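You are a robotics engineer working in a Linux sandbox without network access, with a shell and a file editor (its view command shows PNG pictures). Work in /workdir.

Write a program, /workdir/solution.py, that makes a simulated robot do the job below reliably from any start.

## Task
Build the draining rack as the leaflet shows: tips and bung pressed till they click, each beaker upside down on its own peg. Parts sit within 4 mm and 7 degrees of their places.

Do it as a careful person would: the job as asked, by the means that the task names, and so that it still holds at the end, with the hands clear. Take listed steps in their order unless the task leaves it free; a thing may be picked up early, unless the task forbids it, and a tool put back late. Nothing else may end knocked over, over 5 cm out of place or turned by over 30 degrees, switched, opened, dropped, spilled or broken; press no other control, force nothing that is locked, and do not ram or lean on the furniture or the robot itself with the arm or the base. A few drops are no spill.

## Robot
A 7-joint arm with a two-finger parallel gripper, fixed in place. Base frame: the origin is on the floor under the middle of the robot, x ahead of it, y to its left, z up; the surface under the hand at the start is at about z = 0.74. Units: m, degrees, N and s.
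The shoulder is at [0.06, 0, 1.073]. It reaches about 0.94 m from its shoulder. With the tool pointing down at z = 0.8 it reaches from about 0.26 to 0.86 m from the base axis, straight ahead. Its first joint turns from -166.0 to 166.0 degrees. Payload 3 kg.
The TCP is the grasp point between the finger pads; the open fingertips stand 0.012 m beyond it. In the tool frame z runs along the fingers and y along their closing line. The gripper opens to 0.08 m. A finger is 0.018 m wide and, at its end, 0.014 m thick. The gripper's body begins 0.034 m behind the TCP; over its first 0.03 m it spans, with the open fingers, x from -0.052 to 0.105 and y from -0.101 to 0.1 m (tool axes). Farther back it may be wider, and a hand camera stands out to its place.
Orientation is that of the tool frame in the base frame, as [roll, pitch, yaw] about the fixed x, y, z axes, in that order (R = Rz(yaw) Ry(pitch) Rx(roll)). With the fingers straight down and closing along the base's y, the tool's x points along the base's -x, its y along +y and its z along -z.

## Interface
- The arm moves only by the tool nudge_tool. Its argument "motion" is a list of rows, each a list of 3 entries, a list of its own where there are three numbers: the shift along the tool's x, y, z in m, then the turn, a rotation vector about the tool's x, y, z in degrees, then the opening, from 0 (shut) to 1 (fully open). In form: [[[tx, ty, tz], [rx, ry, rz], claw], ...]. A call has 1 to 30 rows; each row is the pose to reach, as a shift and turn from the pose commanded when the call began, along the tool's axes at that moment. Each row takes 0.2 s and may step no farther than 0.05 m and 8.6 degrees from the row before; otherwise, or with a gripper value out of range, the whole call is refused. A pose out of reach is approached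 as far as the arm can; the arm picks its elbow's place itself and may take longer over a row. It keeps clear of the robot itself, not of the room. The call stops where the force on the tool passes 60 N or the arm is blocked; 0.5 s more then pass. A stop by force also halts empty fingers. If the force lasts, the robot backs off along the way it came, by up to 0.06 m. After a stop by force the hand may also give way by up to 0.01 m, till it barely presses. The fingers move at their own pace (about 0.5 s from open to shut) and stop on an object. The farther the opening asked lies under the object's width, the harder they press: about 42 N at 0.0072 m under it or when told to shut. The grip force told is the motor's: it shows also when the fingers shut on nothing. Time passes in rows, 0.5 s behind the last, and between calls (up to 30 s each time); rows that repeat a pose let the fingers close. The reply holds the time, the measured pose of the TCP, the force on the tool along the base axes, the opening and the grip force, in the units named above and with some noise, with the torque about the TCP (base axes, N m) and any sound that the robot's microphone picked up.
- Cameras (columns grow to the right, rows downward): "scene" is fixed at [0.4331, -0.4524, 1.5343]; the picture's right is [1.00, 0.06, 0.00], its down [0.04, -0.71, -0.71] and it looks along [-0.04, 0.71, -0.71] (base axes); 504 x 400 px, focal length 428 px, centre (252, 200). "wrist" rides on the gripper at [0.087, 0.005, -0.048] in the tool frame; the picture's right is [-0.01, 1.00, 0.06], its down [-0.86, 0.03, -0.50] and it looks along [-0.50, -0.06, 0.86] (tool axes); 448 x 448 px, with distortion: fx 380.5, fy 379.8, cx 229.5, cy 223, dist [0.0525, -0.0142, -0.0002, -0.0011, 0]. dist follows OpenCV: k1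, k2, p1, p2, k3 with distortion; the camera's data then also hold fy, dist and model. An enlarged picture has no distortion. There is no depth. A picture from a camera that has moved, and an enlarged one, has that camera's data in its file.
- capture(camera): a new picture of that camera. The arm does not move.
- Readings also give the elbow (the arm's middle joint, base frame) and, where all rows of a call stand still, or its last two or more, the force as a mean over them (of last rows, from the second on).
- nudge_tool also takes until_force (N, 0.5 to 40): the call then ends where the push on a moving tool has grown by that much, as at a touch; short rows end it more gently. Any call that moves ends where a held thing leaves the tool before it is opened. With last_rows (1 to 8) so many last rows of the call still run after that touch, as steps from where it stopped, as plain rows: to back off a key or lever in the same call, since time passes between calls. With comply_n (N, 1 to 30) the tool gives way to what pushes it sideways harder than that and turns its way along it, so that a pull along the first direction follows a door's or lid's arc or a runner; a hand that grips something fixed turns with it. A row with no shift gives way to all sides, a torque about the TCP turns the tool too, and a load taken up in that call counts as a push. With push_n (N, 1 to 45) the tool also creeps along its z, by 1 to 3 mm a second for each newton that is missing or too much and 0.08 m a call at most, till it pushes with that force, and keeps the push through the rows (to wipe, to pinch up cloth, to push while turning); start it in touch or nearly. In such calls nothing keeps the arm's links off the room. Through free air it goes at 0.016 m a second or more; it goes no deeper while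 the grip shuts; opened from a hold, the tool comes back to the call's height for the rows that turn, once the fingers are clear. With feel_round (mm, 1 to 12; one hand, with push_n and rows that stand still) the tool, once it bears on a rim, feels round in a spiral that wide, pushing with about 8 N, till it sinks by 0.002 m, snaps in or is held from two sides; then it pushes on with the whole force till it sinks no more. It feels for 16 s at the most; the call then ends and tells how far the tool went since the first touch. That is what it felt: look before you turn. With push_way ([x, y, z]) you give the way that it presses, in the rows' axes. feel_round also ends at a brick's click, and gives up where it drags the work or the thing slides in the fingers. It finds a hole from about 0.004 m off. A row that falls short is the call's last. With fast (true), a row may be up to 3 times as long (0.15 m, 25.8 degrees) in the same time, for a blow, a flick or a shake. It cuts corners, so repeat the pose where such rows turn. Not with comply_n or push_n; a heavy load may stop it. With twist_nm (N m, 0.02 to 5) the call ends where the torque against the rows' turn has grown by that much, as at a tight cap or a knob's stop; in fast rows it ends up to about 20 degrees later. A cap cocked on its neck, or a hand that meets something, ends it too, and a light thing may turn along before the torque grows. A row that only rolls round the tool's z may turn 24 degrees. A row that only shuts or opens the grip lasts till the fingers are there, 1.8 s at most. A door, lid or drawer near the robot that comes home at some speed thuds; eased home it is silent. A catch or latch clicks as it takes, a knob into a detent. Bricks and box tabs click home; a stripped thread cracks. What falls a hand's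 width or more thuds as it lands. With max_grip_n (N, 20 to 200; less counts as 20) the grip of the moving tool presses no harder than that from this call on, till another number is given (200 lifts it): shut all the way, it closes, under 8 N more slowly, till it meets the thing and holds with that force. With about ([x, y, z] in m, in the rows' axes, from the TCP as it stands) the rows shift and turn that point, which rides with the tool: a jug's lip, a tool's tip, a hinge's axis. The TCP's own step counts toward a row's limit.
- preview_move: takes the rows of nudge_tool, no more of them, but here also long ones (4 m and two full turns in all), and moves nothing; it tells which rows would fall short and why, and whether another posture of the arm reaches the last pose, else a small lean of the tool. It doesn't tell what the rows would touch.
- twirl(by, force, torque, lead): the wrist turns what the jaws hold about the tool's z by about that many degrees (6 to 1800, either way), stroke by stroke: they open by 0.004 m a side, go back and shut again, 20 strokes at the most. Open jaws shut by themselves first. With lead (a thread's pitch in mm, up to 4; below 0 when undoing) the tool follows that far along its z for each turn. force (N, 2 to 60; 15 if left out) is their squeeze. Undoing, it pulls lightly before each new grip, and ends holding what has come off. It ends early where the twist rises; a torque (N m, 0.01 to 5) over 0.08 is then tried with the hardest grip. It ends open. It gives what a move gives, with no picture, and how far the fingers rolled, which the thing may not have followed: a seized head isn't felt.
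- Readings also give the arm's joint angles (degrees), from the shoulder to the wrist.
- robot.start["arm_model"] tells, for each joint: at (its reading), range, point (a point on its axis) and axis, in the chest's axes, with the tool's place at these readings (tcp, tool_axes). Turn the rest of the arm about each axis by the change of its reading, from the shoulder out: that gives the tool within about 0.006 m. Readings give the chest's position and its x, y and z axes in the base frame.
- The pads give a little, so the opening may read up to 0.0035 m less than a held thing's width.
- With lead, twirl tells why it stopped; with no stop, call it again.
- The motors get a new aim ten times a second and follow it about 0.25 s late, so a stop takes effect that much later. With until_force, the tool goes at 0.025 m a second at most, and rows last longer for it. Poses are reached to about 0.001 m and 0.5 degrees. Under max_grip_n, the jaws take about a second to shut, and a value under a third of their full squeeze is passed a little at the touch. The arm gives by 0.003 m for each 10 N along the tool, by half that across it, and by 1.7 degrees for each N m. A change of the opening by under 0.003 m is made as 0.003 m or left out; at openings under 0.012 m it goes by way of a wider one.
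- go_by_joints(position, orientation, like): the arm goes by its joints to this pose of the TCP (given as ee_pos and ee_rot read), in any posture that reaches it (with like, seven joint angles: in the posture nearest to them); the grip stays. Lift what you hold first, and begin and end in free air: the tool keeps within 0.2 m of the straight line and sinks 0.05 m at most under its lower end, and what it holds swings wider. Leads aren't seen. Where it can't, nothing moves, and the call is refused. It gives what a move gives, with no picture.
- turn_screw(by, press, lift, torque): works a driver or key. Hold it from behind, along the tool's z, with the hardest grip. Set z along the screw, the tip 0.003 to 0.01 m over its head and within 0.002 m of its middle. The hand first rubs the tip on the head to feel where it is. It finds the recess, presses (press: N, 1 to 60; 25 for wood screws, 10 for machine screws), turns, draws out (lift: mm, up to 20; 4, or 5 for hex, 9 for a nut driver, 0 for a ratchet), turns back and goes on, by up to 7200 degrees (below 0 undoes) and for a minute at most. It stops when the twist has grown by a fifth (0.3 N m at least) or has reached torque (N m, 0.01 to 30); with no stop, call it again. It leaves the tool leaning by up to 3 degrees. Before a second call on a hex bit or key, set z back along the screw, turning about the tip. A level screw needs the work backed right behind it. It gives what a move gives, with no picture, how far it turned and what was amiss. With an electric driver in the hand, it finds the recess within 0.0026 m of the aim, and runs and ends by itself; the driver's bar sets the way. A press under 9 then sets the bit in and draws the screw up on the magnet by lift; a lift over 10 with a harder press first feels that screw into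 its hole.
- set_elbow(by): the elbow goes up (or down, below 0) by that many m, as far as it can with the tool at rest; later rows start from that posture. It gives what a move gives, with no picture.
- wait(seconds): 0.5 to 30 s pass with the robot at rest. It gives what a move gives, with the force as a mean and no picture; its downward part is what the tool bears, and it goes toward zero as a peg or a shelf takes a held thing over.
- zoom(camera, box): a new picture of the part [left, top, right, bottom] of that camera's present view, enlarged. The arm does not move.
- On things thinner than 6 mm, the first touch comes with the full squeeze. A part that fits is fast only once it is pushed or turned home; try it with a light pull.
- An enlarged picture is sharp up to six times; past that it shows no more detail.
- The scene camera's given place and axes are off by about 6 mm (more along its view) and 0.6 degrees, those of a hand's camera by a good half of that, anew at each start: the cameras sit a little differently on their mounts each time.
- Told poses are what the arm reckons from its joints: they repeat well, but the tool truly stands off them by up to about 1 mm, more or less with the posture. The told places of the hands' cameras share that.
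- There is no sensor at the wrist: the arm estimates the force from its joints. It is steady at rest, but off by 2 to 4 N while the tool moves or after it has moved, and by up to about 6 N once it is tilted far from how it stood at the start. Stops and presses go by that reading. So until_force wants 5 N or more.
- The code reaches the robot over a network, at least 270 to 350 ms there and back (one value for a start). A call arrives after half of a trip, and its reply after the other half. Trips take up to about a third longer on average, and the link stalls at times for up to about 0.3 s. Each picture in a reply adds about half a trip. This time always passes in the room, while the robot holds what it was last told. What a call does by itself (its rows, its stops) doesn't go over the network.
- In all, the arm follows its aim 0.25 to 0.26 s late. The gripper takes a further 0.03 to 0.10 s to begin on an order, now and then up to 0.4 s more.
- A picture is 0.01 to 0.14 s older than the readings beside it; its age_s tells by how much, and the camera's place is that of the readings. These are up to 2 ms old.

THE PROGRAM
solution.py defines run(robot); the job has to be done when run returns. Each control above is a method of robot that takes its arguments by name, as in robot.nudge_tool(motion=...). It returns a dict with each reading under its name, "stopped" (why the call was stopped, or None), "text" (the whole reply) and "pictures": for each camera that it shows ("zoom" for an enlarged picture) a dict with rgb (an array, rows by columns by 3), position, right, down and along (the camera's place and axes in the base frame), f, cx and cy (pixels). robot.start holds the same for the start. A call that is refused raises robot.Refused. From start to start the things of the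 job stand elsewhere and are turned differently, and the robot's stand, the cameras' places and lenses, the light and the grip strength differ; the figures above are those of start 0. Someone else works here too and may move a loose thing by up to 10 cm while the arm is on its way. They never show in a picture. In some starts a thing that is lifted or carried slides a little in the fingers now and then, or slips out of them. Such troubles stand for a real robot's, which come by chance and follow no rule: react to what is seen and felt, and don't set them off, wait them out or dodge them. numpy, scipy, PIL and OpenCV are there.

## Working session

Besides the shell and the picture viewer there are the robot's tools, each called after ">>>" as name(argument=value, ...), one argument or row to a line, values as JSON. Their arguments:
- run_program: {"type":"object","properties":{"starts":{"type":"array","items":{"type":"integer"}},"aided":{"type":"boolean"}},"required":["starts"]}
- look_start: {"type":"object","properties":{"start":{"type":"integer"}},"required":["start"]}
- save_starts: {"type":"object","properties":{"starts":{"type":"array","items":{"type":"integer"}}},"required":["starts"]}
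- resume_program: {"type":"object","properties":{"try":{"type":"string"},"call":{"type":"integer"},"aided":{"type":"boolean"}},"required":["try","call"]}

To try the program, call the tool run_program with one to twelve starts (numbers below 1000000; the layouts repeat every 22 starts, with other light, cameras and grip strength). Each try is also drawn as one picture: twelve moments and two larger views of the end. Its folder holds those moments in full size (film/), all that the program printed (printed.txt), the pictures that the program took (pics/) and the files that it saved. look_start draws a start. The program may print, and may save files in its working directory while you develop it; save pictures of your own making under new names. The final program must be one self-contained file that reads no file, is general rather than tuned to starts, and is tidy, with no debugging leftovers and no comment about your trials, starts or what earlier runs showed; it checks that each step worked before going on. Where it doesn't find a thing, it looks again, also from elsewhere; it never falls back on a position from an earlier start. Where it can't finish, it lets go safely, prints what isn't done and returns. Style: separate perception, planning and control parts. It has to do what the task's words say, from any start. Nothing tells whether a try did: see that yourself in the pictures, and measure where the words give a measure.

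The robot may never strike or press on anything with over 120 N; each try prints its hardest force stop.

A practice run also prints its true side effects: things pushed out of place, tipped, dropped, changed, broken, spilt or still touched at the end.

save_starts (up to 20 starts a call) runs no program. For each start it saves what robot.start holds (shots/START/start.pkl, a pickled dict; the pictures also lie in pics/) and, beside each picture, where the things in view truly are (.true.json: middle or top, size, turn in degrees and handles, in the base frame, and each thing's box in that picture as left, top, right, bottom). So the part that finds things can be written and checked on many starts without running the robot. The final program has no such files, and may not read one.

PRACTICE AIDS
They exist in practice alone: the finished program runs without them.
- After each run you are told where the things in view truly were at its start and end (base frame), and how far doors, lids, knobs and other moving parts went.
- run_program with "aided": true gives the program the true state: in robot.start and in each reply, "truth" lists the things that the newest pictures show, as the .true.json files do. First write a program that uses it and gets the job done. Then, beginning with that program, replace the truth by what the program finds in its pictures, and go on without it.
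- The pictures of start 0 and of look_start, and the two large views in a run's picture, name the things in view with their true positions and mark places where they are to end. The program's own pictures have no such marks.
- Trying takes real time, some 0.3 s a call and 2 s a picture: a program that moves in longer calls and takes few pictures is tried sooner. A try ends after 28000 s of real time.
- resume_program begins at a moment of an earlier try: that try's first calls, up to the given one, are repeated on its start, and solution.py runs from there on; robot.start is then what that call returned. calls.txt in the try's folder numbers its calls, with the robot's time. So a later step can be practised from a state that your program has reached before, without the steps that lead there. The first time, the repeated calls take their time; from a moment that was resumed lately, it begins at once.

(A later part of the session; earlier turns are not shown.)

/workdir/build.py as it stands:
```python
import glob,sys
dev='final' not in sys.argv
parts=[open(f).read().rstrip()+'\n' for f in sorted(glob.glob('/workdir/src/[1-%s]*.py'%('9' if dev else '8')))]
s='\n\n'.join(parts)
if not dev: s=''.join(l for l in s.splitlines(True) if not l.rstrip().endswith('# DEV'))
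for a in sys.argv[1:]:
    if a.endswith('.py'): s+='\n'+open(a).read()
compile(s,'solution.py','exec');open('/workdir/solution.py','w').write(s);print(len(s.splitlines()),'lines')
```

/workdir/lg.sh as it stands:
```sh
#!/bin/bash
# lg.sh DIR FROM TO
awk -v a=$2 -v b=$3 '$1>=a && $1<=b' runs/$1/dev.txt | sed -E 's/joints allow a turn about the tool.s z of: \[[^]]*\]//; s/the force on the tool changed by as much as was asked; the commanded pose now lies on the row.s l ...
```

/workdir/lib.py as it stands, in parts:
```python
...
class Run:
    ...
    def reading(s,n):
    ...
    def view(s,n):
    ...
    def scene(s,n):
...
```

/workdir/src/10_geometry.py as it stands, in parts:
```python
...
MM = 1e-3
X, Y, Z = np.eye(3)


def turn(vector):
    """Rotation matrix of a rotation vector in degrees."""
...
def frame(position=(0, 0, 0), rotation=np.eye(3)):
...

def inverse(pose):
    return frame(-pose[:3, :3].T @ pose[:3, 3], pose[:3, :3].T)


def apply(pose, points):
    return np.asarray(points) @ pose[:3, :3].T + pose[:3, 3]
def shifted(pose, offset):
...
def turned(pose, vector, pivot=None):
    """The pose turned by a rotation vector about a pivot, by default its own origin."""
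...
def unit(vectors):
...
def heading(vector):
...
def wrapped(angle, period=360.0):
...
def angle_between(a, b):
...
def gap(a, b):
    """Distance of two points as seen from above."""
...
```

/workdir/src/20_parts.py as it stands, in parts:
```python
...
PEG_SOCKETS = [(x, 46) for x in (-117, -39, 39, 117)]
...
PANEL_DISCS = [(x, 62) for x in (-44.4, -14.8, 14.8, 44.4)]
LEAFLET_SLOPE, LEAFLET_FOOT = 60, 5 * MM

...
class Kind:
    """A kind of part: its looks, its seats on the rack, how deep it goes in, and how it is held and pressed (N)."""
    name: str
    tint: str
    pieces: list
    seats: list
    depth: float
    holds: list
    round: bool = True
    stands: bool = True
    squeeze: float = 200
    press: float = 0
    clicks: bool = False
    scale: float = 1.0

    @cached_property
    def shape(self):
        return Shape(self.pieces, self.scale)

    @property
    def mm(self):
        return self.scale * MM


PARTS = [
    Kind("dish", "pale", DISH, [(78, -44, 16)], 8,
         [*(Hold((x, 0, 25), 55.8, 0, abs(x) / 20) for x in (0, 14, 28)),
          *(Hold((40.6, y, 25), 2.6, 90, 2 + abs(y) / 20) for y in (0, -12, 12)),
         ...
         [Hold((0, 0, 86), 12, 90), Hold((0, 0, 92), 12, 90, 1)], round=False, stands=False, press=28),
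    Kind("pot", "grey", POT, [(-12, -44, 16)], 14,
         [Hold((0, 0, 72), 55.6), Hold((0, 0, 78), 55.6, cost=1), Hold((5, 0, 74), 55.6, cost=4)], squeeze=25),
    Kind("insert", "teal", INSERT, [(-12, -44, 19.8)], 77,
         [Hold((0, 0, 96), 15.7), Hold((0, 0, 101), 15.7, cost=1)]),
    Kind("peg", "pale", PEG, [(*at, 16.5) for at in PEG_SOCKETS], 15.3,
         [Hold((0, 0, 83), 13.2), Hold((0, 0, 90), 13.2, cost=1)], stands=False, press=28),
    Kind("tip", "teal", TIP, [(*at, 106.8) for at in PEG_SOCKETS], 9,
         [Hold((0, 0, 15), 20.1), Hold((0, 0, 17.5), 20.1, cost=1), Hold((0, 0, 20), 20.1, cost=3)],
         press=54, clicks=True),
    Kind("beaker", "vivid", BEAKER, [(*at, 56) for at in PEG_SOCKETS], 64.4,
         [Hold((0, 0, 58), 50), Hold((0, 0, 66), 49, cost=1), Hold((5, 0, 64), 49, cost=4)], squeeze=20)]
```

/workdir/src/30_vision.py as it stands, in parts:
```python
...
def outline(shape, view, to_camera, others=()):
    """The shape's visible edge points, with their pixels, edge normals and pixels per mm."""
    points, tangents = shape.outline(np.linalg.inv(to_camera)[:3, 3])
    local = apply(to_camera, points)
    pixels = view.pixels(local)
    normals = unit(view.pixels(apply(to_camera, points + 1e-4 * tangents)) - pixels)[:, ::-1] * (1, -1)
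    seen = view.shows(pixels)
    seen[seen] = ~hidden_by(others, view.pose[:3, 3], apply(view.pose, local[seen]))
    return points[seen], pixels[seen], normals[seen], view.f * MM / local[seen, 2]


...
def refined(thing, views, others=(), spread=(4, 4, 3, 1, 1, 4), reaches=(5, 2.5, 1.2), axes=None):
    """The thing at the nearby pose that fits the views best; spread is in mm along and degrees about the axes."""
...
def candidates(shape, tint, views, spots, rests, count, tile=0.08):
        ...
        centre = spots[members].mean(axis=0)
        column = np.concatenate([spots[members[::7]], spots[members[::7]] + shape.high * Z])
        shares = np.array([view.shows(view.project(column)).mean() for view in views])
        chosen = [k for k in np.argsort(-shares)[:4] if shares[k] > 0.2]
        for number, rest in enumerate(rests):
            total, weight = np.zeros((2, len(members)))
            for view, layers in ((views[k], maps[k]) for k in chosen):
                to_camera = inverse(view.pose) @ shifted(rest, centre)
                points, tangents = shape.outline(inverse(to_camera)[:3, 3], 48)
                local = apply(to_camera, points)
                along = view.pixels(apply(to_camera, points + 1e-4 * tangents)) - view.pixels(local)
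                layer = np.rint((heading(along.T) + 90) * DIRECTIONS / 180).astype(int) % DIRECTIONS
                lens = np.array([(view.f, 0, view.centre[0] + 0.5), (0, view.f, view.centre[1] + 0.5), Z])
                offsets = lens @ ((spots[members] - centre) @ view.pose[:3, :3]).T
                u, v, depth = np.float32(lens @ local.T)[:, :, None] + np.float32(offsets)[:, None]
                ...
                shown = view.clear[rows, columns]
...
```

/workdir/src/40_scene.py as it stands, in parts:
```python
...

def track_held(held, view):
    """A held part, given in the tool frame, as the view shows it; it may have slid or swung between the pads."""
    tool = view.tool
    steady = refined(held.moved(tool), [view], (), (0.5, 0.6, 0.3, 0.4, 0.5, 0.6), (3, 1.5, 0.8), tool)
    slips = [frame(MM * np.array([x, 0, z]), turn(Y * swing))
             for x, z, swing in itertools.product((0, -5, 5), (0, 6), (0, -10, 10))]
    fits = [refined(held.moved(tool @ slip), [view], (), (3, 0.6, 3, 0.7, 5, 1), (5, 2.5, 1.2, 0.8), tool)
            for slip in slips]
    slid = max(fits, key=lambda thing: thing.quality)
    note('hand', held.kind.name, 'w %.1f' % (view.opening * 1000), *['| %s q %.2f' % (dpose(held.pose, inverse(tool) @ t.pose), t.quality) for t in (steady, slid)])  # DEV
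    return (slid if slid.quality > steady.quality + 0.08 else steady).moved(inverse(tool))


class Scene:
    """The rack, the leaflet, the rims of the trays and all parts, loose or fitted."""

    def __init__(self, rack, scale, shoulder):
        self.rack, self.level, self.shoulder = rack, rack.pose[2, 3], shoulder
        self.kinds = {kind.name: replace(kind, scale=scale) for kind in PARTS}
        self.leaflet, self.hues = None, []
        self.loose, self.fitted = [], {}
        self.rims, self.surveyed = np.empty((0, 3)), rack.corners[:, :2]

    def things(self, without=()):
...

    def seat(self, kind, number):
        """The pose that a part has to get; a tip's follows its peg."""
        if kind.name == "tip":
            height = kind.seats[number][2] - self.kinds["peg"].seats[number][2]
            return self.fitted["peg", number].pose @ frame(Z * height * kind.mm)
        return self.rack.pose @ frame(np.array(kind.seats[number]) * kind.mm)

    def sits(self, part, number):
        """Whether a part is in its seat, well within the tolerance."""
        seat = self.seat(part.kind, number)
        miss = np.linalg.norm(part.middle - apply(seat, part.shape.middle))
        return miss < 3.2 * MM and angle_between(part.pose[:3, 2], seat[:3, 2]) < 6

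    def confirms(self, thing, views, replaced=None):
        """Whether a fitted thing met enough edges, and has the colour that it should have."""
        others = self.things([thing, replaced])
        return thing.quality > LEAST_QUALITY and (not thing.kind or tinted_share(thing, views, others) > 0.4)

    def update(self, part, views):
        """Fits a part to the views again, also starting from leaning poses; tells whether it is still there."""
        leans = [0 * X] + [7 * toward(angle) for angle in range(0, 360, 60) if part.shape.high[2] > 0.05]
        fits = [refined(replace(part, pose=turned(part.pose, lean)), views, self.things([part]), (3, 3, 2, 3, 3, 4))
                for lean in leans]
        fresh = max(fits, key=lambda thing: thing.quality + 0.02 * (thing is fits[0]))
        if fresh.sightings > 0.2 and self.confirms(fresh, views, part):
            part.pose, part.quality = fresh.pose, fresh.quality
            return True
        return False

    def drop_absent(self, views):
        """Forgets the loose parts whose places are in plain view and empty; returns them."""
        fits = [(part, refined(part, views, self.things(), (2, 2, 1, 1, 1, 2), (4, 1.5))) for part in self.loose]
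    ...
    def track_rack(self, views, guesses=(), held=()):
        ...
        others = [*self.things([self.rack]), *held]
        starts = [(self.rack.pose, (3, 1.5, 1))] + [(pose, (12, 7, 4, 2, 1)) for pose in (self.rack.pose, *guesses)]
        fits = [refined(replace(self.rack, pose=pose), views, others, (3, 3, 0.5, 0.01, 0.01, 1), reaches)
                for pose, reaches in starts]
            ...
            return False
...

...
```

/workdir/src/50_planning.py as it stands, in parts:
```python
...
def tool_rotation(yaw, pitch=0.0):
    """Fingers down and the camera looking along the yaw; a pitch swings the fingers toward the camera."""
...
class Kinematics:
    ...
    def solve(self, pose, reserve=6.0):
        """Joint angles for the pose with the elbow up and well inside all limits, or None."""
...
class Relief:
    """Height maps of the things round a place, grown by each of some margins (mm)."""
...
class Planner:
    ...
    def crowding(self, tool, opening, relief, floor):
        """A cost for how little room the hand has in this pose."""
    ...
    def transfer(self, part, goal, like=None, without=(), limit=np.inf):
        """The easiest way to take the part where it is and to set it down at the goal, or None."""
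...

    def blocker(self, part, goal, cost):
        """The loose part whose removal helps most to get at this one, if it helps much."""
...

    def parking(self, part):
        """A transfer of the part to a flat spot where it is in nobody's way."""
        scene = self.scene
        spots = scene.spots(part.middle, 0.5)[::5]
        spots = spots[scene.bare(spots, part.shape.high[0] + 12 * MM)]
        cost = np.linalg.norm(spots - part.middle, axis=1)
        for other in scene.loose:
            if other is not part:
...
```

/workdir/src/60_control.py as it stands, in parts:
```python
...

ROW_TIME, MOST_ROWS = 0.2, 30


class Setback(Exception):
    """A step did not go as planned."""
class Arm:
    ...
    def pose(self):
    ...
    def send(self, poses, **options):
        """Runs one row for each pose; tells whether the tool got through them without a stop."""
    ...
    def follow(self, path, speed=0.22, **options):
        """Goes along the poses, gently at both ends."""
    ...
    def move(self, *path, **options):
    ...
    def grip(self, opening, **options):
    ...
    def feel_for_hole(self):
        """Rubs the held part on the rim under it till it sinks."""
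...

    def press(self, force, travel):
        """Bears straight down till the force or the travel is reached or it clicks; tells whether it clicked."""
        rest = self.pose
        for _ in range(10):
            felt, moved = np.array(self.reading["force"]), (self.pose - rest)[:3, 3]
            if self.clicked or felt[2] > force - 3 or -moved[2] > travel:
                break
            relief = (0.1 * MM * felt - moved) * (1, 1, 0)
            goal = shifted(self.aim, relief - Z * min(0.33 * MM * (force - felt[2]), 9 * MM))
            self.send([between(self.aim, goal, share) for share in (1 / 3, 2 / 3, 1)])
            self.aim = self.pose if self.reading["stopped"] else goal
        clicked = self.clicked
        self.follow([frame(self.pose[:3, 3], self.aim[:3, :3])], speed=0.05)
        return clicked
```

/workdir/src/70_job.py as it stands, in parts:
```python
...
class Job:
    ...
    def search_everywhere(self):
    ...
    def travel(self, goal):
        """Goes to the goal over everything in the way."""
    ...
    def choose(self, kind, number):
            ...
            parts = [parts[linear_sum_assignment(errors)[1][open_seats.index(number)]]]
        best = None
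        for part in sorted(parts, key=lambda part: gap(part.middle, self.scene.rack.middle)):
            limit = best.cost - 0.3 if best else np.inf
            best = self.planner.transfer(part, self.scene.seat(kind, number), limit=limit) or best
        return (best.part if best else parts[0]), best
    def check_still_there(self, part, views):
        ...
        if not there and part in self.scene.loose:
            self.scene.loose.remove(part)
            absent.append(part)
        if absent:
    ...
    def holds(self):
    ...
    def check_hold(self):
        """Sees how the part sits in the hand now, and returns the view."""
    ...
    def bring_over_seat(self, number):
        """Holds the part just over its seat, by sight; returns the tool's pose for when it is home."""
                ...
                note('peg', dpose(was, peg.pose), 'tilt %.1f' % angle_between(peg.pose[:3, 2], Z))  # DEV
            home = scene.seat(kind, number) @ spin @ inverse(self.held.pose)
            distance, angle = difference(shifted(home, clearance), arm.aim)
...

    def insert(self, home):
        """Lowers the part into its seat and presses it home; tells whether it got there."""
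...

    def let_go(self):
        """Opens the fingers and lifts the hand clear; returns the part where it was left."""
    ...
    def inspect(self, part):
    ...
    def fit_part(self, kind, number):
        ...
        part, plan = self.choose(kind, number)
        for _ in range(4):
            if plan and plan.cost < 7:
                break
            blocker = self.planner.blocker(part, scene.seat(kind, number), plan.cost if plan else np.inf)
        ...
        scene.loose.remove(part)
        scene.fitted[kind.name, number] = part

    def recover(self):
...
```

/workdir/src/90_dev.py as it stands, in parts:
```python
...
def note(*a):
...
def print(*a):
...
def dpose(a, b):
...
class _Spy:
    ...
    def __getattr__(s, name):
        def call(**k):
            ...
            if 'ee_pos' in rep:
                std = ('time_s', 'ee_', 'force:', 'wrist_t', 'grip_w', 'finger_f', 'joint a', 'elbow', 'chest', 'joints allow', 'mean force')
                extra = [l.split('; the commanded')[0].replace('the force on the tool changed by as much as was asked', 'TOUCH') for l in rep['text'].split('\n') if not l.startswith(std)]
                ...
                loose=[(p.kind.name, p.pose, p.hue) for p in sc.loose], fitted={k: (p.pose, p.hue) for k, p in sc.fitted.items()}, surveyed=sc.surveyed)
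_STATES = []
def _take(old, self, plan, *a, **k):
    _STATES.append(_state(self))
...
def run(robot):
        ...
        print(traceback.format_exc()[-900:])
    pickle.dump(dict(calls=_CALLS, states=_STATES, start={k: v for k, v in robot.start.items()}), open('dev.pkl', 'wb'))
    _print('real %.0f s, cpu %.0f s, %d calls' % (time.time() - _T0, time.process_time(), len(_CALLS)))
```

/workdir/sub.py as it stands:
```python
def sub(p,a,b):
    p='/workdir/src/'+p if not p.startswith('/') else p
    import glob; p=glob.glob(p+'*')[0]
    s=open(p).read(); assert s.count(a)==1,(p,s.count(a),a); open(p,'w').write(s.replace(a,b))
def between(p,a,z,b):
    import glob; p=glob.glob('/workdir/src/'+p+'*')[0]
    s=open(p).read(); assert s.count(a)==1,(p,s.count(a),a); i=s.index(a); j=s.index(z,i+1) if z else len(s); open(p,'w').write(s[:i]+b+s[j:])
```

View /tmp/s.png

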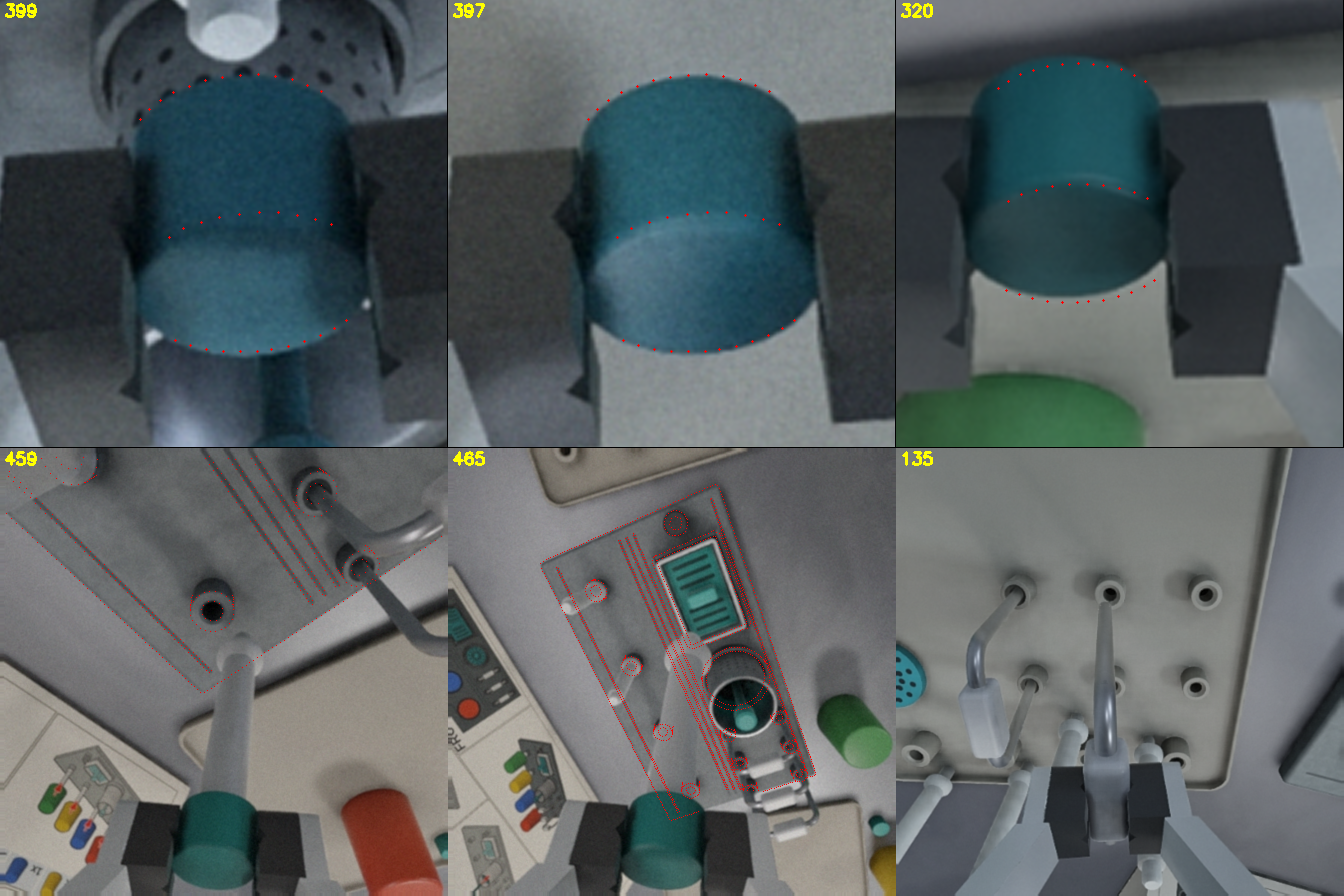

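```bash
cd /workdir && python3 - <<'E'
from sub import *
sub('20','[(-12, -44, 19.8)]','[(-12, -44, 20.8)]')
sub('20','[(-12, -44, 16)]','[(-12, -44, 16.5)]')
sub('20','(*at, 16.5) for','(*at, 17.2) for')
sub('20','(*at, 106.8) for','(*at, 108) for')
sub('20','(*at, 56) for','(*at, 57.2) for')
sub('20','''LEAFLET_SLOPE,''','''PEG_PIVOT, PEG_PLAY = 24, 3.5
LEAFLET_SLOPE,''')
sub('20','''    @property
    def mm(self):''','''    @property
    def wobbles(self):
        """Pegs have some play in their sockets, and what is on them leans along."""
        return self.seats[0][:2] in PEG_SOCKETS

    @property
    def mm(self):''')
between('40','''def track_held(held, view):''','''class Scene:''','''def track_held(held, view):
    """A held part, given in the tool frame, as the view shows it; it may have slid or swung between the pads."""
    tool = view.tool
    axes = frame(tool[:3, 3], tool_rotation(heading(tool[:3, 1]) - 90))

    def best(slips, spread):
        starts = (axes @ frame(MM * np.array([x, 0, z]), turn(Y * swing)) @ inverse(axes) for x, z, swing in slips)
        return max((refined(held.moved(start @ tool), [view], (), spread, (4, 2.5, 2), axes) for start in starts),
                   key=lambda thing: thing.quality)
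    steady = best([(0, 0, 0)], (0.5, 0.6, 0.3, 0.4, 0.5, 0.6))
    slid = best([(0, z, 0) for z in range(-4, 17, 4)], (0.4, 0.6, 3, 0.4, 0.7, 0.6))
    swung = best(itertools.product((0, -5, 5), (0, 6), range(-20, 21, 10)), (2, 0.6, 3, 0.7, 5, 1))
    note('hand', held.kind.name, 'w %.1f' % (view.opening * 1000), *['| %s q %.2f' % (dpose(held.pose, inverse(tool) @ t.pose), t.quality) for t in (steady, slid, swung)])  # DEV
    scores = [steady.quality, slid.quality - 0.04, swung.quality - 0.14]
    return (steady, slid, swung)[np.argmax(scores)].moved(inverse(tool))


''')
between('40','''    def seat(self, kind, number):''','''    def confirms(''','''    def seat(self, kind, number):
        """The pose that a part has to get."""
        seat = self.rack.pose @ frame(np.array(kind.seats[number]) * kind.mm)
        return turned(seat, self.leans[number], self.pivot(number)) if kind.wobbles else seat

    def pivot(self, number):
        return apply(self.rack.pose, np.array([*PEG_SOCKETS[number], PEG_PIVOT]) * self.kinds["peg"].mm)

    def note_lean(self, part, number):
        """Takes the lean of a peg from a sighting of it, of its tip or of its beaker."""
        axis = part.pose[:3, 2] if part.kind.name == "beaker" else unit(part.top - self.pivot(number))
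        lean = np.degrees(np.cross(Z, axis))
        self.leans[number] = unit(lean) * min(np.linalg.norm(lean), PEG_PLAY)
        for (_, place), other in self.fitted.items():
            if other.kind.wobbles and place == number and other is not part:
                other.pose = self.seat(other.kind, number)

    def misfit(self, part, number):
        """How far a part is beside and above its seat, and by how many degrees it is tilted or turned."""
        if part.kind.wobbles:
            self.note_lean(part, number)
        error = inverse(self.seat(part.kind, number)) @ part.pose
        x, y, z = apply(error, part.shape.middle) - part.shape.middle
        twist = 0 if part.kind.round else wrapped(heading(error[:3, 0]), 180)
        return np.hypot(x, y), z, np.hypot(angle_between(error[:3, 2], Z), twist)

    def sits(self, part, number):
        beside, above, angle = self.misfit(part, number)
        return np.hypot(beside, above) < 3.5 * MM and angle < 6 and (above < 2 * MM or not part.kind.press)

''')
sub('40','''        self.loose, self.fitted = [], {}
''','''        self.loose, self.fitted, self.leans = [], {}, np.zeros((len(PEG_SOCKETS), 3))
''')
sub('40','''        starts = [(self.rack.pose, (3, 1.5, 1))] + [(pose, (12, 7, 4, 2, 1)) for pose in (self.rack.pose, *guesses)]
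''','''        last = shifted(self.rack.pose, Z * (self.level - self.rack.pose[2, 3]))
        starts = [(last, (3, 1.5, 1))] + [(pose, (12, 7, 4, 2, 1)) for pose in (last, *guesses)]
''')
sub('30','''    @property
    def corners(self):
        return apply(self.pose, self.shape.corners)
''','''    @property
    def top(self):
        return apply(self.pose, self.shape.high * Z)

    @property
    def corners(self):
        return apply(self.pose, self.shape.corners)
''')
between('60','''    def press(self, force, travel):''',None,'''    def press(self, force, travel):
        """Bears straight down till the force or the travel is reached; tells whether something clicked."""
        rest, clicked = self.pose, self.clicked
        for _ in range(12):
            felt, moved = np.array(self.reading["force"]), (self.pose - rest)[:3, 3]
            missing = (AFTER_CLICK if clicked else force) - felt[2]
            if missing < 4 or -moved[2] > travel:
                break
            relief = (0.1 * MM * felt - moved) * (1, 1, 0)
            goal = shifted(self.aim, relief - Z * min(0.35 * missing, 6) * MM)
            through = self.send([between(self.aim, goal, share) for share in (1 / 3, 2 / 3, 1)])
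            clicked |= self.clicked
            if not through:
                break
            self.aim = goal
        self.follow([frame(self.pose[:3, 3], self.aim[:3, :3])], speed=0.05)
        return clicked or self.clicked
''')
sub('60','''ROW_TIME, MOST_ROWS = 0.2, 30
''','''ROW_TIME, MOST_ROWS = 0.2, 30
AFTER_CLICK, HARDEST_PRESS = 28, 55
''')
between('70','''            if kind.name == "tip":
                peg''','''            home = scene.seat''','''            if kind.name == "tip":
                was = scene.leans[number].copy()  # DEV
                peg = refined(scene.fitted["peg", number], [view], [*carried, *scene.things()],
                              (0.3, 0.3, 0.2, 1.5, 1.5, 0.01), (5, 2.5, 1.5), frame(scene.pivot(number)))
                scene.note_lean(peg, number)
                note('peg', was, scene.leans[number], 'q %.2f' % peg.quality)  # DEV
''')
between('70','''    def insert(self, home):''','''    def let_go(self):''','''    def insert(self, number):
        """Lowers the held part into its seat and presses it home; tells whether it clicked."""
        arm, kind = self.arm, self.held.kind
        depth = kind.depth * kind.mm
        for attempt in range(4):
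            home = self.bring_over_seat(number)
            rim = home[2, 3] + depth - 2.5 * MM
            arm.move(shifted(home, Z * (depth + 6 * MM)), speed=0.06)
            arm.follow([shifted(home, -Z * 7 * MM)], speed=0.025, until_force=7)
            note('touch', dpose(home, arm.pose))  # DEV
            if self.holds() and arm.pose[2, 3] > rim and (attempt or not kind.clicks):
                arm.feel_for_hole()
                note('felt', dpose(home, arm.pose))  # DEV
            short = arm.pose[2, 3] - home[2, 3]
            force = (kind.press or 14 * (short > 2 * MM)) * (kind.clicks or arm.pose[2, 3] < rim)
            clicked = force > 0 and self.holds() and arm.press(force, short + 4 * MM)
            note('pressed', dpose(home, arm.pose), clicked)  # DEV
            if clicked or arm.pose[2, 3] < rim:
                return clicked
            arm.move(shifted(arm.pose, Z * 0.015), speed=0.04)
            self.check_hold()
        raise Setback(f"the {kind.name} doesn't go into its seat")

    def press_from_above(self, part):
        """Presses on a part in its seat with the shut fingers; tells whether it clicked."""
        arm, tool = self.arm, self.planner.fingertips_on(part)
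        arm.grip(0)
        self.travel(shifted(tool, Z * 0.015))
        arm.follow([shifted(tool, -Z * 0.012)], speed=0.025, until_force=7)
        clicked = arm.press(HARDEST_PRESS, part.kind.depth * part.kind.mm)
        arm.move(shifted(arm.aim, Z * 0.04), speed=0.08)
        arm.grip(0.03)
        return clicked

''')
between('70','''        for _ in range(4):
            home = self.bring_over_seat(number)
            if self.insert''','''        scene.loose.remove(part)
        scene.fitted''','''        clicked = self.insert(number)
        part = self.let_go()
        self.inspect(part)
        if kind.press and scene.misfit(part, number)[0] < 3.5 * MM and (kind.clicks > clicked or not scene.sits(part, number)):
            note('TOP PRESS', scene.misfit(part, number), clicked)  # DEV
            clicked |= self.press_from_above(part)
            self.inspect(part)
        note('SEATED', kind.name, number, scene.sits(part, number), 'q %.2f' % part.quality, (inverse(scene.seat(kind, number)) @ part.pose)[:3, 3] * 1000, 'tilt %.1f' % angle_between(part.pose[:3, 2], Z))  # DEV
        if not (clicked or scene.sits(part, number)):
            raise Setback(f"the {kind.name} doesn't sit right")
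''')
sub('70','''        scene.fitted[kind.name, number] = part
''','''        scene.fitted[kind.name, number] = replace(part, pose=scene.seat(kind, number)) if kind.press else part
''')
sub('70','''        best = None
        for part in sorted''','''        seat = self.scene.seat(kind, number)
        parts = [part for part in parts if gap(part.middle, seat[:3, 3]) < part.shape.radius] or parts
        best = None
        for part in sorted''')
sub('70','''transfer(part, self.scene.seat(kind, number), limit=limit)''','''transfer(part, seat, limit=limit)''')
sub('70','''        scene = self.scene
        if scene.missing(kind):
            self.search_everywhere()''','''        scene = self.scene
        if kind.name == "peg":
            scene.leans[number] = 0
        if scene.missing(kind):
            self.search_everywhere()''')
sub('50','''    def blocker(self, part, goal, cost):''','''    def fingertips_on(self, part):
        """The pose in which the shut fingers stand on top of a part."""
        relief = Relief(self.scene.things([part]), 0, part.top)
        poses = [frame(part.top + Z * 12 * MM, tool_rotation(yaw)) for yaw in range(0, 360, 15)]
        return min(poses, key=lambda pose: (self.kinematics.solve(pose) is None,
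                                            self.crowding(pose, 0, relief, self.scene.level)))

    def blocker(self, part, goal, cost):''')
sub('90','''_STATES = []
''','''_STATES = []; _HELD = []; _th = track_held
def track_held(held, view):
    _HELD.append((len(_CALLS), held.kind.name, held.pose)); return _th(held, view)
''')
sub('90','states=_STATES,','states=_STATES, held=_HELD,')
sub('90',"'mean force')","'mean force', 'stops so far')")
E
python3 build.py
```

```text
1678 lines
```

>>> run_program(
  starts=[1,2,3,5,7,8],
  aided=true,
)

```text
start 1: the program ran to its end; ended at 1016 s after 538 calls; force stops 0; side effects: rack beaker0 is still touched; picture: runs/013_start1/film.png
truly, at the start (base frame, m): rack base middle [0.467, 0.45, 0.753], turned -49.0 degrees; plate hoop middle [0.569, 0.239, 0.786], turned -39.0 degrees; plate hoop middle [0.606, 0.209, 0.786], turned -39.0 degrees; plate hoop middle [0.643, 0.178, 0.786], turned -39.0 degrees; cup peg middle [0.647, 0.284, 0.789], turned -6.0 degrees; red beaker middle [0.278, 0.721, 0.774], turned -18.0 degrees; cup peg middle [0.674, 0.258, 0.79], turned -39.0 degrees; yellow beaker middle [0.379, 0.766, 0.774], turned 4.0 degrees; cup peg middle [0.718, 0.222, 0.79], turned -39.0 degrees; blue beaker middle [0.36, 0.689, 0.774], turned 26.0 degrees; cup peg middle [0.748, 0.17, 0.789], turned 28.0 degrees; green beaker middle [0.224, 0.782, 0.774], turned 81.0 degrees; chopstick pot middle [0.243, 0.849, 0.78], turned -84.0 degrees; pot insert middle [0.68, 0.143, 0.791], turned -64.0 degrees; sponge dish middle [0.543, 0.143, 0.753], turned -129.0 degrees; dish grate middle [0.625, 0.07, 0.759], turned -153.0 degrees
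truly, at the end (base frame, m): rack base middle [0.469, 0.452, 0.753], turned -49.0 degrees; plate hoop middle [0.395, 0.474, 0.797], turned -49.0 degrees; plate hoop middle [0.371, 0.501, 0.797], turned -49.0 degrees; plate hoop middle [0.348, 0.528, 0.797], turned -50.0 degrees; cup peg middle [0.429, 0.566, 0.802], turned 114.0 degrees; red beaker middle [0.511, 0.414, 1.036], turned 24.0 degrees; cup peg middle [0.478, 0.509, 0.802], turned -5.0 degrees; yellow beaker middle [0.379, 0.766, 0.774], turned 4.0 degrees; cup peg middle [0.527, 0.453, 0.802], turned -33.0 degrees; blue beaker middle [0.36, 0.689, 0.774], turned 26.0 degrees; cup peg middle [0.577, 0.396, 0.802], turned 47.0 degrees; green beaker middle [0.224, 0.782, 0.774], turned 81.0 degrees; chopstick pot middle [0.43, 0.434, 0.792], turned 27.0 degrees; pot insert middle [0.43, 0.434, 0.806], turned -34.0 degrees; sponge dish middle [0.487, 0.368, 0.765], turned 131.0 degrees; dish grate middle [0.486, 0.368, 0.774], turned -49.0 degrees
beaker 1: the rack's base can't be made out
beaker 1: the rack's base can't be made out
beaker 1: the rack's base can't be made out
beaker 1: the rack's base can't be made out
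real 1102 s, cpu 129 s, 538 calls

start 2: the program ran to its end; ended at 715 s after 401 calls; force stops 0; side effects: none; picture: runs/013_start2/film.png
truly, at the start (base frame, m): rack base middle [0.561, 0.234, 0.746], turned -165.0 degrees; plate hoop middle [0.664, -0.07, 0.78], turned -91.0 degrees; plate hoop middle [0.663, -0.119, 0.78], turned -91.0 degrees; plate hoop middle [0.662, -0.169, 0.78], turned -91.0 degrees; cup peg middle [0.759, -0.101, 0.784], turned 81.0 degrees; yellow beaker middle [0.639, 0.509, 0.768], turned 110.0 degrees; cup peg middle [0.747, -0.142, 0.785], turned -91.0 degrees; green beaker middle [0.617, 0.431, 0.768], turned -179.0 degrees; cup peg middle [0.746, -0.177, 0.784], turned -107.0 degrees; blue beaker middle [0.709, 0.604, 0.764], turned -36.0 degrees; cup peg middle [0.735, -0.237, 0.784], turned 107.0 degrees; red beaker middle [0.537, 0.577, 0.768], turned 0.0 degrees; chopstick pot middle [0.389, 0.546, 0.77], turned -107.0 degrees; pot insert middle [0.672, -0.222, 0.786], turned -11.0 degrees; sponge dish middle [0.566, -0.097, 0.746], turned 8.0 degrees; dish grate middle [0.553, -0.231, 0.752], turned -91.0 degrees
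truly, at the end (base frame, m): rack base middle [0.561, 0.234, 0.746], turned -165.0 degrees; plate hoop middle [0.615, 0.295, 0.792], turned 15.0 degrees; plate hoop middle [0.651, 0.304, 0.792], turned -165.0 degrees; plate hoop middle [0.686, 0.314, 0.792], turned 15.0 degrees; cup peg middle [0.611, 0.2, 0.797], turned -149.0 degrees; yellow beaker middle [0.639, 0.509, 0.768], turned 109.0 degrees; cup peg middle [0.747, -0.142, 0.785], turned -91.0 degrees; green beaker middle [0.617, 0.431, 0.768], turned -179.0 degrees; cup peg middle [0.746, -0.177, 0.784], turned -107.0 degrees; blue beaker middle [0.709, 0.604, 0.764], turned -36.0 degrees; cup peg middle [0.686, 0.221, 0.797], turned 144.0 degrees; red beaker middle [0.537, 0.577, 0.768], turned 0.0 degrees; chopstick pot middle [0.561, 0.28, 0.786], turned -170.0 degrees; pot insert middle [0.561, 0.28, 0.802], turned 41.0 degrees; sponge dish middle [0.475, 0.256, 0.758], turned 15.0 degrees; dish grate middle [0.475, 0.257, 0.768], turned 15.0 degrees
peg 2: the peg is no longer where it was
peg 2: a peg is nowhere to be seen
peg 2: a peg is nowhere to be seen
peg 2: a peg is nowhere to be seen
real 676 s, cpu 76 s, 401 calls

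start 3: the program ran to its end; ended at 885 s after 475 calls; force stops 0; side effects: rack tip2 is still touched; picture: runs/013_start3/film.png
truly, at the start (base frame, m): rack base middle [0.538, -0.036, 0.763], turned -100.0 degrees; plate hoop middle [0.504, -0.267, 0.794], turned -84.0 degrees; plate hoop middle [0.51, -0.314, 0.794], turned -84.0 degrees; plate hoop middle [0.515, -0.36, 0.794], turned -84.0 degrees; cup peg middle [0.58, -0.287, 0.798], turned 59.0 degrees; red beaker middle [0.704, 0.411, 0.784], turned -130.0 degrees; cup peg middle [0.568, -0.334, 0.798], turned 110.0 degrees; yellow beaker middle [0.62, 0.381, 0.784], turned 131.0 degrees; cup peg middle [0.614, -0.367, 0.798], turned 98.0 degrees; blue beaker middle [0.799, 0.314, 0.779], turned -57.0 degrees; cup peg middle [0.627, -0.425, 0.798], turned -16.0 degrees; green beaker middle [0.586, 0.295, 0.784], turned -120.0 degrees; chopstick pot middle [0.527, 0.238, 0.789], turned -76.0 degrees; pot insert middle [0.55, -0.45, 0.8], turned 110.0 degrees; sponge dish middle [0.429, -0.296, 0.763], turned -85.0 degrees; dish grate middle [0.42, -0.461, 0.768], turned 9.0 degrees
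truly, at the end (base frame, m): rack base middle [0.54, -0.036, 0.763], turned -101.0 degrees; plate hoop middle [0.512, 0.034, 0.806], turned -102.0 degrees; plate hoop middle [0.518, 0.068, 0.806], turned -102.0 degrees; plate hoop middle [0.525, 0.102, 0.806], turned -101.0 degrees; cup peg middle [0.604, 0.063, 0.81], turned 103.0 degrees; red beaker middle [0.704, 0.411, 0.784], turned -130.0 degrees; cup peg middle [0.589, -0.009, 0.81], turned 150.0 degrees; yellow beaker middle [0.62, 0.381, 0.784], turned 131.0 degrees; cup peg middle [0.576, -0.08, 0.81], turned 110.0 degrees; blue beaker middle [0.799, 0.314, 0.779], turned -57.0 degrees; cup peg middle [0.562, -0.152, 0.81], turned 4.0 degrees; green beaker middle [0.586, 0.295, 0.784], turned -120.0 degrees; chopstick pot middle [0.502, -0.017, 0.8], turned -65.0 degrees; pot insert middle [0.502, -0.017, 0.815], turned 151.0 degrees; sponge dish middle [0.486, -0.101, 0.774], turned -101.0 degrees; dish grate middle [0.486, -0.101, 0.783], turned 79.0 degrees
tip 4: the rack's base can't be made out
tip 4: the rack's base can't be made out
tip 4: the tip is no longer where it was
tip 4: the rack's base can't be made out
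real 944 s, cpu 109 s, 475 calls

start 5: the program ran to its end; ended at 982 s after 523 calls; force stops 1, the hardest at 68 N; side effects: rack tip3 is still touched; picture: runs/013_start5/film.png
truly, at the start (base frame, m): rack base middle [0.548, 0.336, 0.751], turned -51.0 degrees; plate hoop middle [0.635, 0.134, 0.785], turned -57.0 degrees; plate hoop middle [0.662, 0.092, 0.785], turned -57.0 degrees; plate hoop middle [0.689, 0.05, 0.785], turned -57.0 degrees; cup peg middle [0.695, 0.155, 0.788], turned 123.0 degrees; red beaker middle [0.381, 0.644, 0.773], turned -7.0 degrees; cup peg middle [0.734, 0.136, 0.788], turned 45.0 degrees; blue beaker middle [0.443, 0.79, 0.769], turned -42.0 degrees; cup peg middle [0.777, 0.069, 0.789], turned -57.0 degrees; yellow beaker middle [0.226, 0.5, 0.769], turned 116.0 degrees; cup peg middle [0.793, 0.035, 0.788], turned -13.0 degrees; green beaker middle [0.365, 0.496, 0.773], turned -147.0 degrees; chopstick pot middle [0.482, 0.578, 0.779], turned -89.0 degrees; pot insert middle [0.728, -0.001, 0.79], turned -61.0 degrees; sponge dish middle [0.567, 0.056, 0.751], turned 14.0 degrees; dish grate middle [0.652, -0.048, 0.757], turned -31.0 degrees
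truly, at the end (base frame, m): rack base middle [0.548, 0.336, 0.751], turned -51.0 degrees; plate hoop middle [0.472, 0.361, 0.797], turned -51.0 degrees; plate hoop middle [0.449, 0.39, 0.797], turned -51.0 degrees; plate hoop middle [0.425, 0.419, 0.797], turned -51.0 degrees; cup peg middle [0.512, 0.456, 0.802], turned -140.0 degrees; red beaker middle [0.381, 0.644, 0.773], turned -7.0 degrees; cup peg middle [0.559, 0.395, 0.801], turned 72.0 degrees; blue beaker middle [0.443, 0.79, 0.769], turned -42.0 degrees; cup peg middle [0.608, 0.335, 0.801], turned -66.0 degrees; yellow beaker middle [0.288, 0.574, 0.764], turned 146.0 degrees; cup peg middle [0.658, 0.275, 0.801], turned 7.0 degrees; green beaker middle [0.37, 0.328, 0.769], turned -150.0 degrees; chopstick pot middle [0.507, 0.318, 0.791], turned -62.0 degrees; pot insert middle [0.507, 0.318, 0.806], turned -25.0 degrees; sponge dish middle [0.564, 0.248, 0.763], turned -51.0 degrees; dish grate middle [0.563, 0.248, 0.773], turned -51.0 degrees
dish 1: the dish is no longer where it was
tip 4: the arm was stopped: stopped in row 6: the held thing left the tool; the commanded pose is now the measured one
tip 4: the rack's base can't be made out
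tip 4: the rack's base can't be made out
tip 4: the rack's base can't be made out
real 1079 s, cpu 118 s, 523 calls

start 7: the program ran to its end; ended at 926 s after 516 calls; force stops 1, the hardest at 75 N; side effects: rack tip2 is still touched; picture: runs/013_start7/film.png
truly, at the start (base frame, m): rack base middle [0.464, 0.18, 0.764], turned -92.0 degrees; plate hoop middle [0.517, -0.041, 0.797], turned -83.0 degrees; plate hoop middle [0.522, -0.089, 0.797], turned -83.0 degrees; plate hoop middle [0.528, -0.136, 0.797], turned -83.0 degrees; cup peg middle [0.598, -0.043, 0.801], turned -83.0 degrees; yellow beaker middle [0.548, 0.55, 0.786], turned 117.0 degrees; cup peg middle [0.605, -0.1, 0.801], turned -83.0 degrees; red beaker middle [0.456, 0.617, 0.786], turned 74.0 degrees; cup peg middle [0.601, -0.132, 0.8], turned -99.0 degrees; green beaker middle [0.582, 0.465, 0.786], turned 10.0 degrees; cup peg middle [0.621, -0.195, 0.8], turned 2.0 degrees; blue beaker middle [0.656, 0.584, 0.782], turned -147.0 degrees; chopstick pot middle [0.283, 0.589, 0.787], turned -147.0 degrees; pot insert middle [0.565, -0.209, 0.802], turned -68.0 degrees; sponge dish middle [0.43, -0.117, 0.764], turned 170.0 degrees; dish grate middle [0.429, -0.224, 0.77], turned -70.0 degrees
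truly, at the end (base frame, m): rack base middle [0.445, 0.135, 0.764], turned -101.0 degrees; plate hoop middle [0.416, 0.206, 0.808], turned -100.0 degrees; plate hoop middle [0.422, 0.241, 0.808], turned -100.0 degrees; plate hoop middle [0.429, 0.276, 0.808], turned -100.0 degrees; cup peg middle [0.509, 0.237, 0.813], turned -52.0 degrees; yellow beaker middle [0.546, 0.55, 0.786], turned 117.0 degrees; cup peg middle [0.495, 0.163, 0.813], turned -77.0 degrees; red beaker middle [0.3, 0.497, 0.782], turned 83.0 degrees; cup peg middle [0.478, 0.087, 0.816], turned -55.0 degrees; green beaker middle [0.58, 0.466, 0.786], turned 10.0 degrees; cup peg middle [0.467, 0.017, 0.813], turned 29.0 degrees; blue beaker middle [0.656, 0.584, 0.782], turned -147.0 degrees; chopstick pot middle [0.405, 0.154, 0.803], turned 174.0 degrees; pot insert middle [0.405, 0.155, 0.818], turned -30.0 degrees; sponge dish middle [0.39, 0.069, 0.776], turned -101.0 degrees; dish grate middle [0.39, 0.07, 0.786], turned -100.0 degrees
tip 4: the arm was stopped: stopped in row 2: the force on the tool passed its limit at 75 N (the readings are from after the stop); the commanded pose is now the measured one
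tip 4: the rack's base can't be made out
tip 4: the rack's base can't be made out
tip 4: the rack's base can't be made out
real 1041 s, cpu 112 s, 516 calls

start 8: the program ran to its end; ended at 102 s after 44 calls; force stops 0; side effects: none; picture: runs/013_start8/film.png
truly, at the start (base frame, m): rack base middle [0.558, 0.265, 0.747], turned -88.0 degrees; plate hoop middle [0.606, 0.036, 0.778], turned -99.0 degrees; plate hoop middle [0.599, -0.011, 0.778], turned -99.0 degrees; plate hoop middle [0.591, -0.057, 0.778], turned -99.0 degrees; cup peg middle [0.683, 0.011, 0.783], turned -99.0 degrees; red beaker middle [0.546, 0.507, 0.768], turned 64.0 degrees; cup peg middle [0.689, -0.026, 0.782], turned -145.0 degrees; blue beaker middle [0.546, 0.596, 0.768], turned -163.0 degrees; cup peg middle [0.666, -0.101, 0.783], turned -99.0 degrees; green beaker middle [0.532, 0.671, 0.768], turned -130.0 degrees; cup peg middle [0.657, -0.157, 0.783], turned -99.0 degrees; yellow beaker middle [0.46, 0.532, 0.768], turned 170.0 degrees; chopstick pot middle [0.429, 0.667, 0.773], turned 177.0 degrees; pot insert middle [0.615, -0.163, 0.787], turned -2.0 degrees; sponge dish middle [0.483, -0.022, 0.747], turned -110.0 degrees; dish grate middle [0.492, -0.125, 0.752], turned 41.0 degrees
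truly, at the end (base frame, m): rack base middle [0.558, 0.265, 0.747], turned -88.0 degrees; plate hoop middle [0.606, 0.036, 0.778], turned -99.0 degrees; plate hoop middle [0.599, -0.011, 0.778], turned -99.0 degrees; plate hoop middle [0.591, -0.057, 0.778], turned -99.0 degrees; cup peg middle [0.683, 0.011, 0.783], turned -99.0 degrees; red beaker middle [0.546, 0.507, 0.768], turned 64.0 degrees; cup peg middle [0.689, -0.026, 0.782], turned -145.0 degrees; blue beaker middle [0.546, 0.596, 0.768], turned -163.0 degrees; cup peg middle [0.666, -0.101, 0.783], turned -99.0 degrees; green beaker middle [0.532, 0.671, 0.768], turned -130.0 degrees; cup peg middle [0.657, -0.157, 0.783], turned -99.0 degrees; yellow beaker middle [0.46, 0.532, 0.768], turned 170.0 degrees; chopstick pot middle [0.429, 0.667, 0.773], turned 177.0 degrees; pot insert middle [0.615, -0.163, 0.787], turned -2.0 degrees; sponge dish middle [0.483, -0.022, 0.747], turned -110.0 degrees; dish grate middle [0.492, -0.125, 0.752], turned 41.0 degrees
dish 1: there is no room to grip the dish
dish 1: there is no room to grip the dish
dish 1: there is no room to grip the dish
dish 1: there is no room to grip the dish
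real 169 s, cpu 47 s, 44 calls
```

```bash
cd /workdir; f(){ n=$(grep "PRINT" runs/$1/dev.txt | sed -n "$2p" | awk '{print $1}'); echo "== $1 $n"; ./lg.sh $1 $((n-$3)) $((n)) | cut -c1-170; }; f 013_start1 1 7 | grep -v " > "; f 013_start2 1 6| grep -v " > "; f 013_start3 1 7| grep -v " > "; f 013_start5 2 3;  f 013_start5 3 7| grep -v " > "; f 013_start7 1 14; grep -h "passed its limit" runs/013_start5/dev.txt | cut -c1-200
```

```text
== 013_start1 456
450 hand beaker w 47.0 | [-0.2 -0.1 0.2] [-0. 0. 0.1] q 0.74 | [-0.6 -0.2 1. ] [0.2 -0.2 0. ] q 0.81 | [-0.1 -0.2 1.5] [0. 3.1 0.1] q 0.86
450 rack [2.5 0.1 -1.2] [-0. -0. -1.3] q 0.22 s 0.31
456 rack [-15.4 10.3 -1.2] [0. 0. -0.2] q 0.20 s 2.32
456 PRINT beaker 1: the rack's base can't be made out
== 013_start2 302
302 rack [0.1 -0.3 -0. ] [-0. 0. 0.] q 0.72 s 1.07
302 update peg True 2 [0.3 -0.1 2. ] [0.3 1. 0.3] q 0.34 z 28.5 tilt 1.3
302 unconfirmed peg [612. 201.6 808. ] q 0.30 s 0.99
302 PRINT peg 2: the peg is no longer where it was
== 013_start3 407
401 hand tip w 17.4 | [0. -0.1 -0. ] [0. 0.1 -0. ] q 0.85 | [0.1 -0.1 -0. ] [0. 0.1 -0. ] q 0.86 | [0.5 -0.1 -0.3] [0.1 0.8 -0. ] q 0.86
401 rack [-0.6 -1.8 -0.8] [-0. -0. 0.3] q 0.37 s 0.39
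407 rack [0.6 -1.4 1.2] [-0. -0. -0.8] q 0.36 s 1.84
407 PRINT tip 4: the rack's base can't be made out
== 013_start5 441
438 > nudge 2 {'max_grip_n': 20} t817 [226.4 500.6 793.4] F [3.2 -1.3 1.5] w48.6 g18 j3 11
439 > nudge 5 t819 [226. 501.4 823.7] F [0.5 0.6 -2.1] w48.6 g18 j3 13
440 hand beaker w 48.6 | [-0.2 -0.2 -0.1] [0.2 0. -0. ] q 0.87 | [-0.2 -0.2 -0.2] [0.2 -0. -0. ] q 0.87 | [0.2 -0.3 -0.5] [0.3 1.5 -0. ] q 0.90
441 > nudge 6 t822 [254.9 606.1 825.9] F [1.1 0. -0.2] w31.0 g0 j3 14 stopped in row 6: the held thing left the tool
441 PRINT tip 4: the arm was stopped: stopped in row 6: the held thing left the tool; the commanded pose is now the measured one
== 013_start5 467
461 hand tip w 18.6 | [-0. -0.1 -0. ] [0. 0.2 0. ] q 0.70 | [0. -0.1 -0.1] [0. 0.3 0. ] q 0.70 | [1.1 0. -0.6] [0.1 3. 0. ] q 0.83
461 rack [-0.8 1.3 0.3] [-0. -0. -0.4] q 0.35 s 0.28
467 rack [2.9 -1.4 2.1] [0. -0. -0.7] q 0.33 s 2.19
467 PRINT tip 4: the rack's base can't be made out
== 013_start7 427
413 > nudge 12 t732 [510.2 74.7 1012.4] F [-0.1 0. 0.6] w29.9 g0 j3 -10
414 rack [0.1 -0.6 0.8] [0. -0. 0.] q 0.73 s 1.25
414 update tip True 2 [-0.6 0.1 -0.2] [0.9 -0.8 -0.1] q 0.82 z 102.2 tilt 1.2
414 SEATED tip 2 False q 0.82 [0.3 0.2 13.8] tilt 1.2
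414 TAKE tip [468.3 561.8 760.1] cost 3.3 pitch 0 w 19 real 791
415 > nudge 18 t738 [408.7 594.5 913.3] F [0.8 1.3 0.7] w29.9 g0 j3 0
417 > nudge 13 t742 [468.4 561. 811.8] F [-0.3 0.7 1. ] w27.0 g0 j3 14
418 update tip True 2 [0. -0.2 -0.5] [-1.1 0.1 -1.7] q 0.84 z 3.9 tilt 1.3
419 > nudge 4 t744 [468.9 560.7 786.7] F [-1. 0. 0.5] w27.0 g0 j3 13
420 > nudge 6 {'until_force': 8} t746 [468.3 561.3 768. ] F [0.4 -0.7 0. ] w27.0 g0 j3 12
421 update tip True 3 [0.1 -0. 0.1] [0.2 -0.2 -0.7] q 0.81 z 4.0 tilt 1.5
422 > nudge 2 {'max_grip_n': 200} t748 [468.4 561.3 768.2] F [0.4 -0.6 0.2] w17.9 g38 j3 12
423 > nudge 5 t750 [468.7 560.5 797.3] F [-0.5 0.2 -0.8] w17.9 g38 j3 13
424 hand tip w 17.9 | [0.2 0.2 0.1] [-0. 0.1 -0. ] q 0.84 | [-0. 0.2 0.3] [-0. 0. 0.] q 0.87 | [-0.4 0.2 0.4] [-0. -1.1 0. ] q 0.84
425 > nudge 17 t754 [507.5 69.6 875. ] F [-0.9 0.1 18.7] w18.0 g37 j3 9
426 hand tip w 18.0 | [-0. 0.1 -0. ] [0. 0.2 -0. ] q 0.77 | [0.1 0.1 -0.1] [0. 0.3 0. ] q 0.78 | [1.1 0.1 -0.5] [0. 2.7 0. ] q 0.89
426 rack [-0.2 3.5 2. ] [-0. -0. 0.1] q 0.73 s 0.52
426 peg [-0.1 0.7 0. ] [-0.3 0.6 0. ] q 0.19
427 > nudge 2 t757 [509.6 80.3 864.5] F [-0.3 -1.2 7.1] w18.9 g37 j3 10 stopped in row 2: the force on the tool passed its limit at 75 N (the readings are from after the 
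427 PRINT tip 4: the arm was stopped: stopped in row 2: the force on the tool passed its limit at 75 N (the readings are from after the stop); the commanded pose is now t
372   > nudge 3  t690 [512.4 456.9 857.8] F [-2.3 -1.4  5.1] w18.8 g47 j3 0 heard: snap stopped in row 2: the force on the tool passed its limit at 68 N (the readings are from after the stop)
```

```bash
cd /workdir && python3 - <<'E'
from sub import *
sub('10','''def inverse(pose):
    return frame(-pose[:3, :3].T @ pose[:3, 3], pose[:3, :3].T)


''','')
sub('10','''X, Y, Z = np.eye(3)
''','''X, Y, Z = np.eye(3)
inverse = np.linalg.inv
''')
sub('30','np.linalg.inv(to_camera)','inverse(to_camera)')
E
./lg.sh 013_start2 288 298 | grep -v " > " | cut -c1-170; cat > hands.py <<'E'
import sys,re,glob
for d in sys.argv[1:]:
    for l in open(d+'/dev.txt'):
        if ' hand ' in l:
            q=[float(x) for x in re.findall(r'q (\d\.\d+)',l)]
            sc=[q[0],q[1]-.04,q[2]-.14]; k=sc.index(max(sc))
            v=[float(x) for x in re.findall(r'-?\d+\.\d*',l.split('|')[1+k])][:6]
            if k and max(map(abs,v))>1.2 or max(q)<.45: print(d[-8:],k,re.sub(r' +',' ',l.strip()).replace('[ ','['))
E
python3 hands.py runs/013*
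```

```text
3_start2 1 166 hand hoop w 10.5 | [-0.1 -0.1 0. ] [0.1 -0.1 -0.1] q 0.70 | [-0.3 -0. 6.5] [0. -0.2 -0.1] q 0.80 | [-3.3 -0.2 6.5] [0.2 -2.6 -0.3] q 0.84
3_start5 0 338 hand peg w 12.9 | [0. -0. -0.] [0.1 0.1 -0. ] q 0.43 | [0.2 -0. -0.2] [0.1 0.1 -0. ] q 0.43 | [-0.1 -0. 0.4] [0.1 0.6 -0.1] q 0.44
3_start7 2 430 hand tip w 18.7 | [0.1 -0. 0. ] [0. 0. -0.] q 0.05 | [-0.1 -0.1 -3.5] [0. 0. -0.] q 0.18 | [1.3 -0. -6.4] [-0.1 24.8 -0.2] q 0.58
3_start7 2 432 hand tip w 18.7 | [0.1 -0. -0. ] [-0. 0.1 0. ] q 0.57 | [0.1 0. -0. ] [-0. 0.1 0. ] q 0.57 | [7. 0.1 -2.8] [-0.2 11.4 0.1] q 0.86
3_start7 2 481 hand tip w 18.0 | [-0. 0.1 -0.1] [0. 0.2 0. ] q 0.72 | [0.1 0.1 -0.2] [-0. 0.4 0. ] q 0.73 | [1.4 0.1 -0.8] [-0. 3.1 0. ] q 0.92
3_start7 2 510 hand tip w 18.0 | [-0.1 0. -0.1] [-0. 0.1 0. ] q 0.73 | [0.1 0.1 -0.2] [-0. 0.3 0. ] q 0.72 | [1.6 0.1 -1. ] [0.1 3.5 0. ] q 0.89
```

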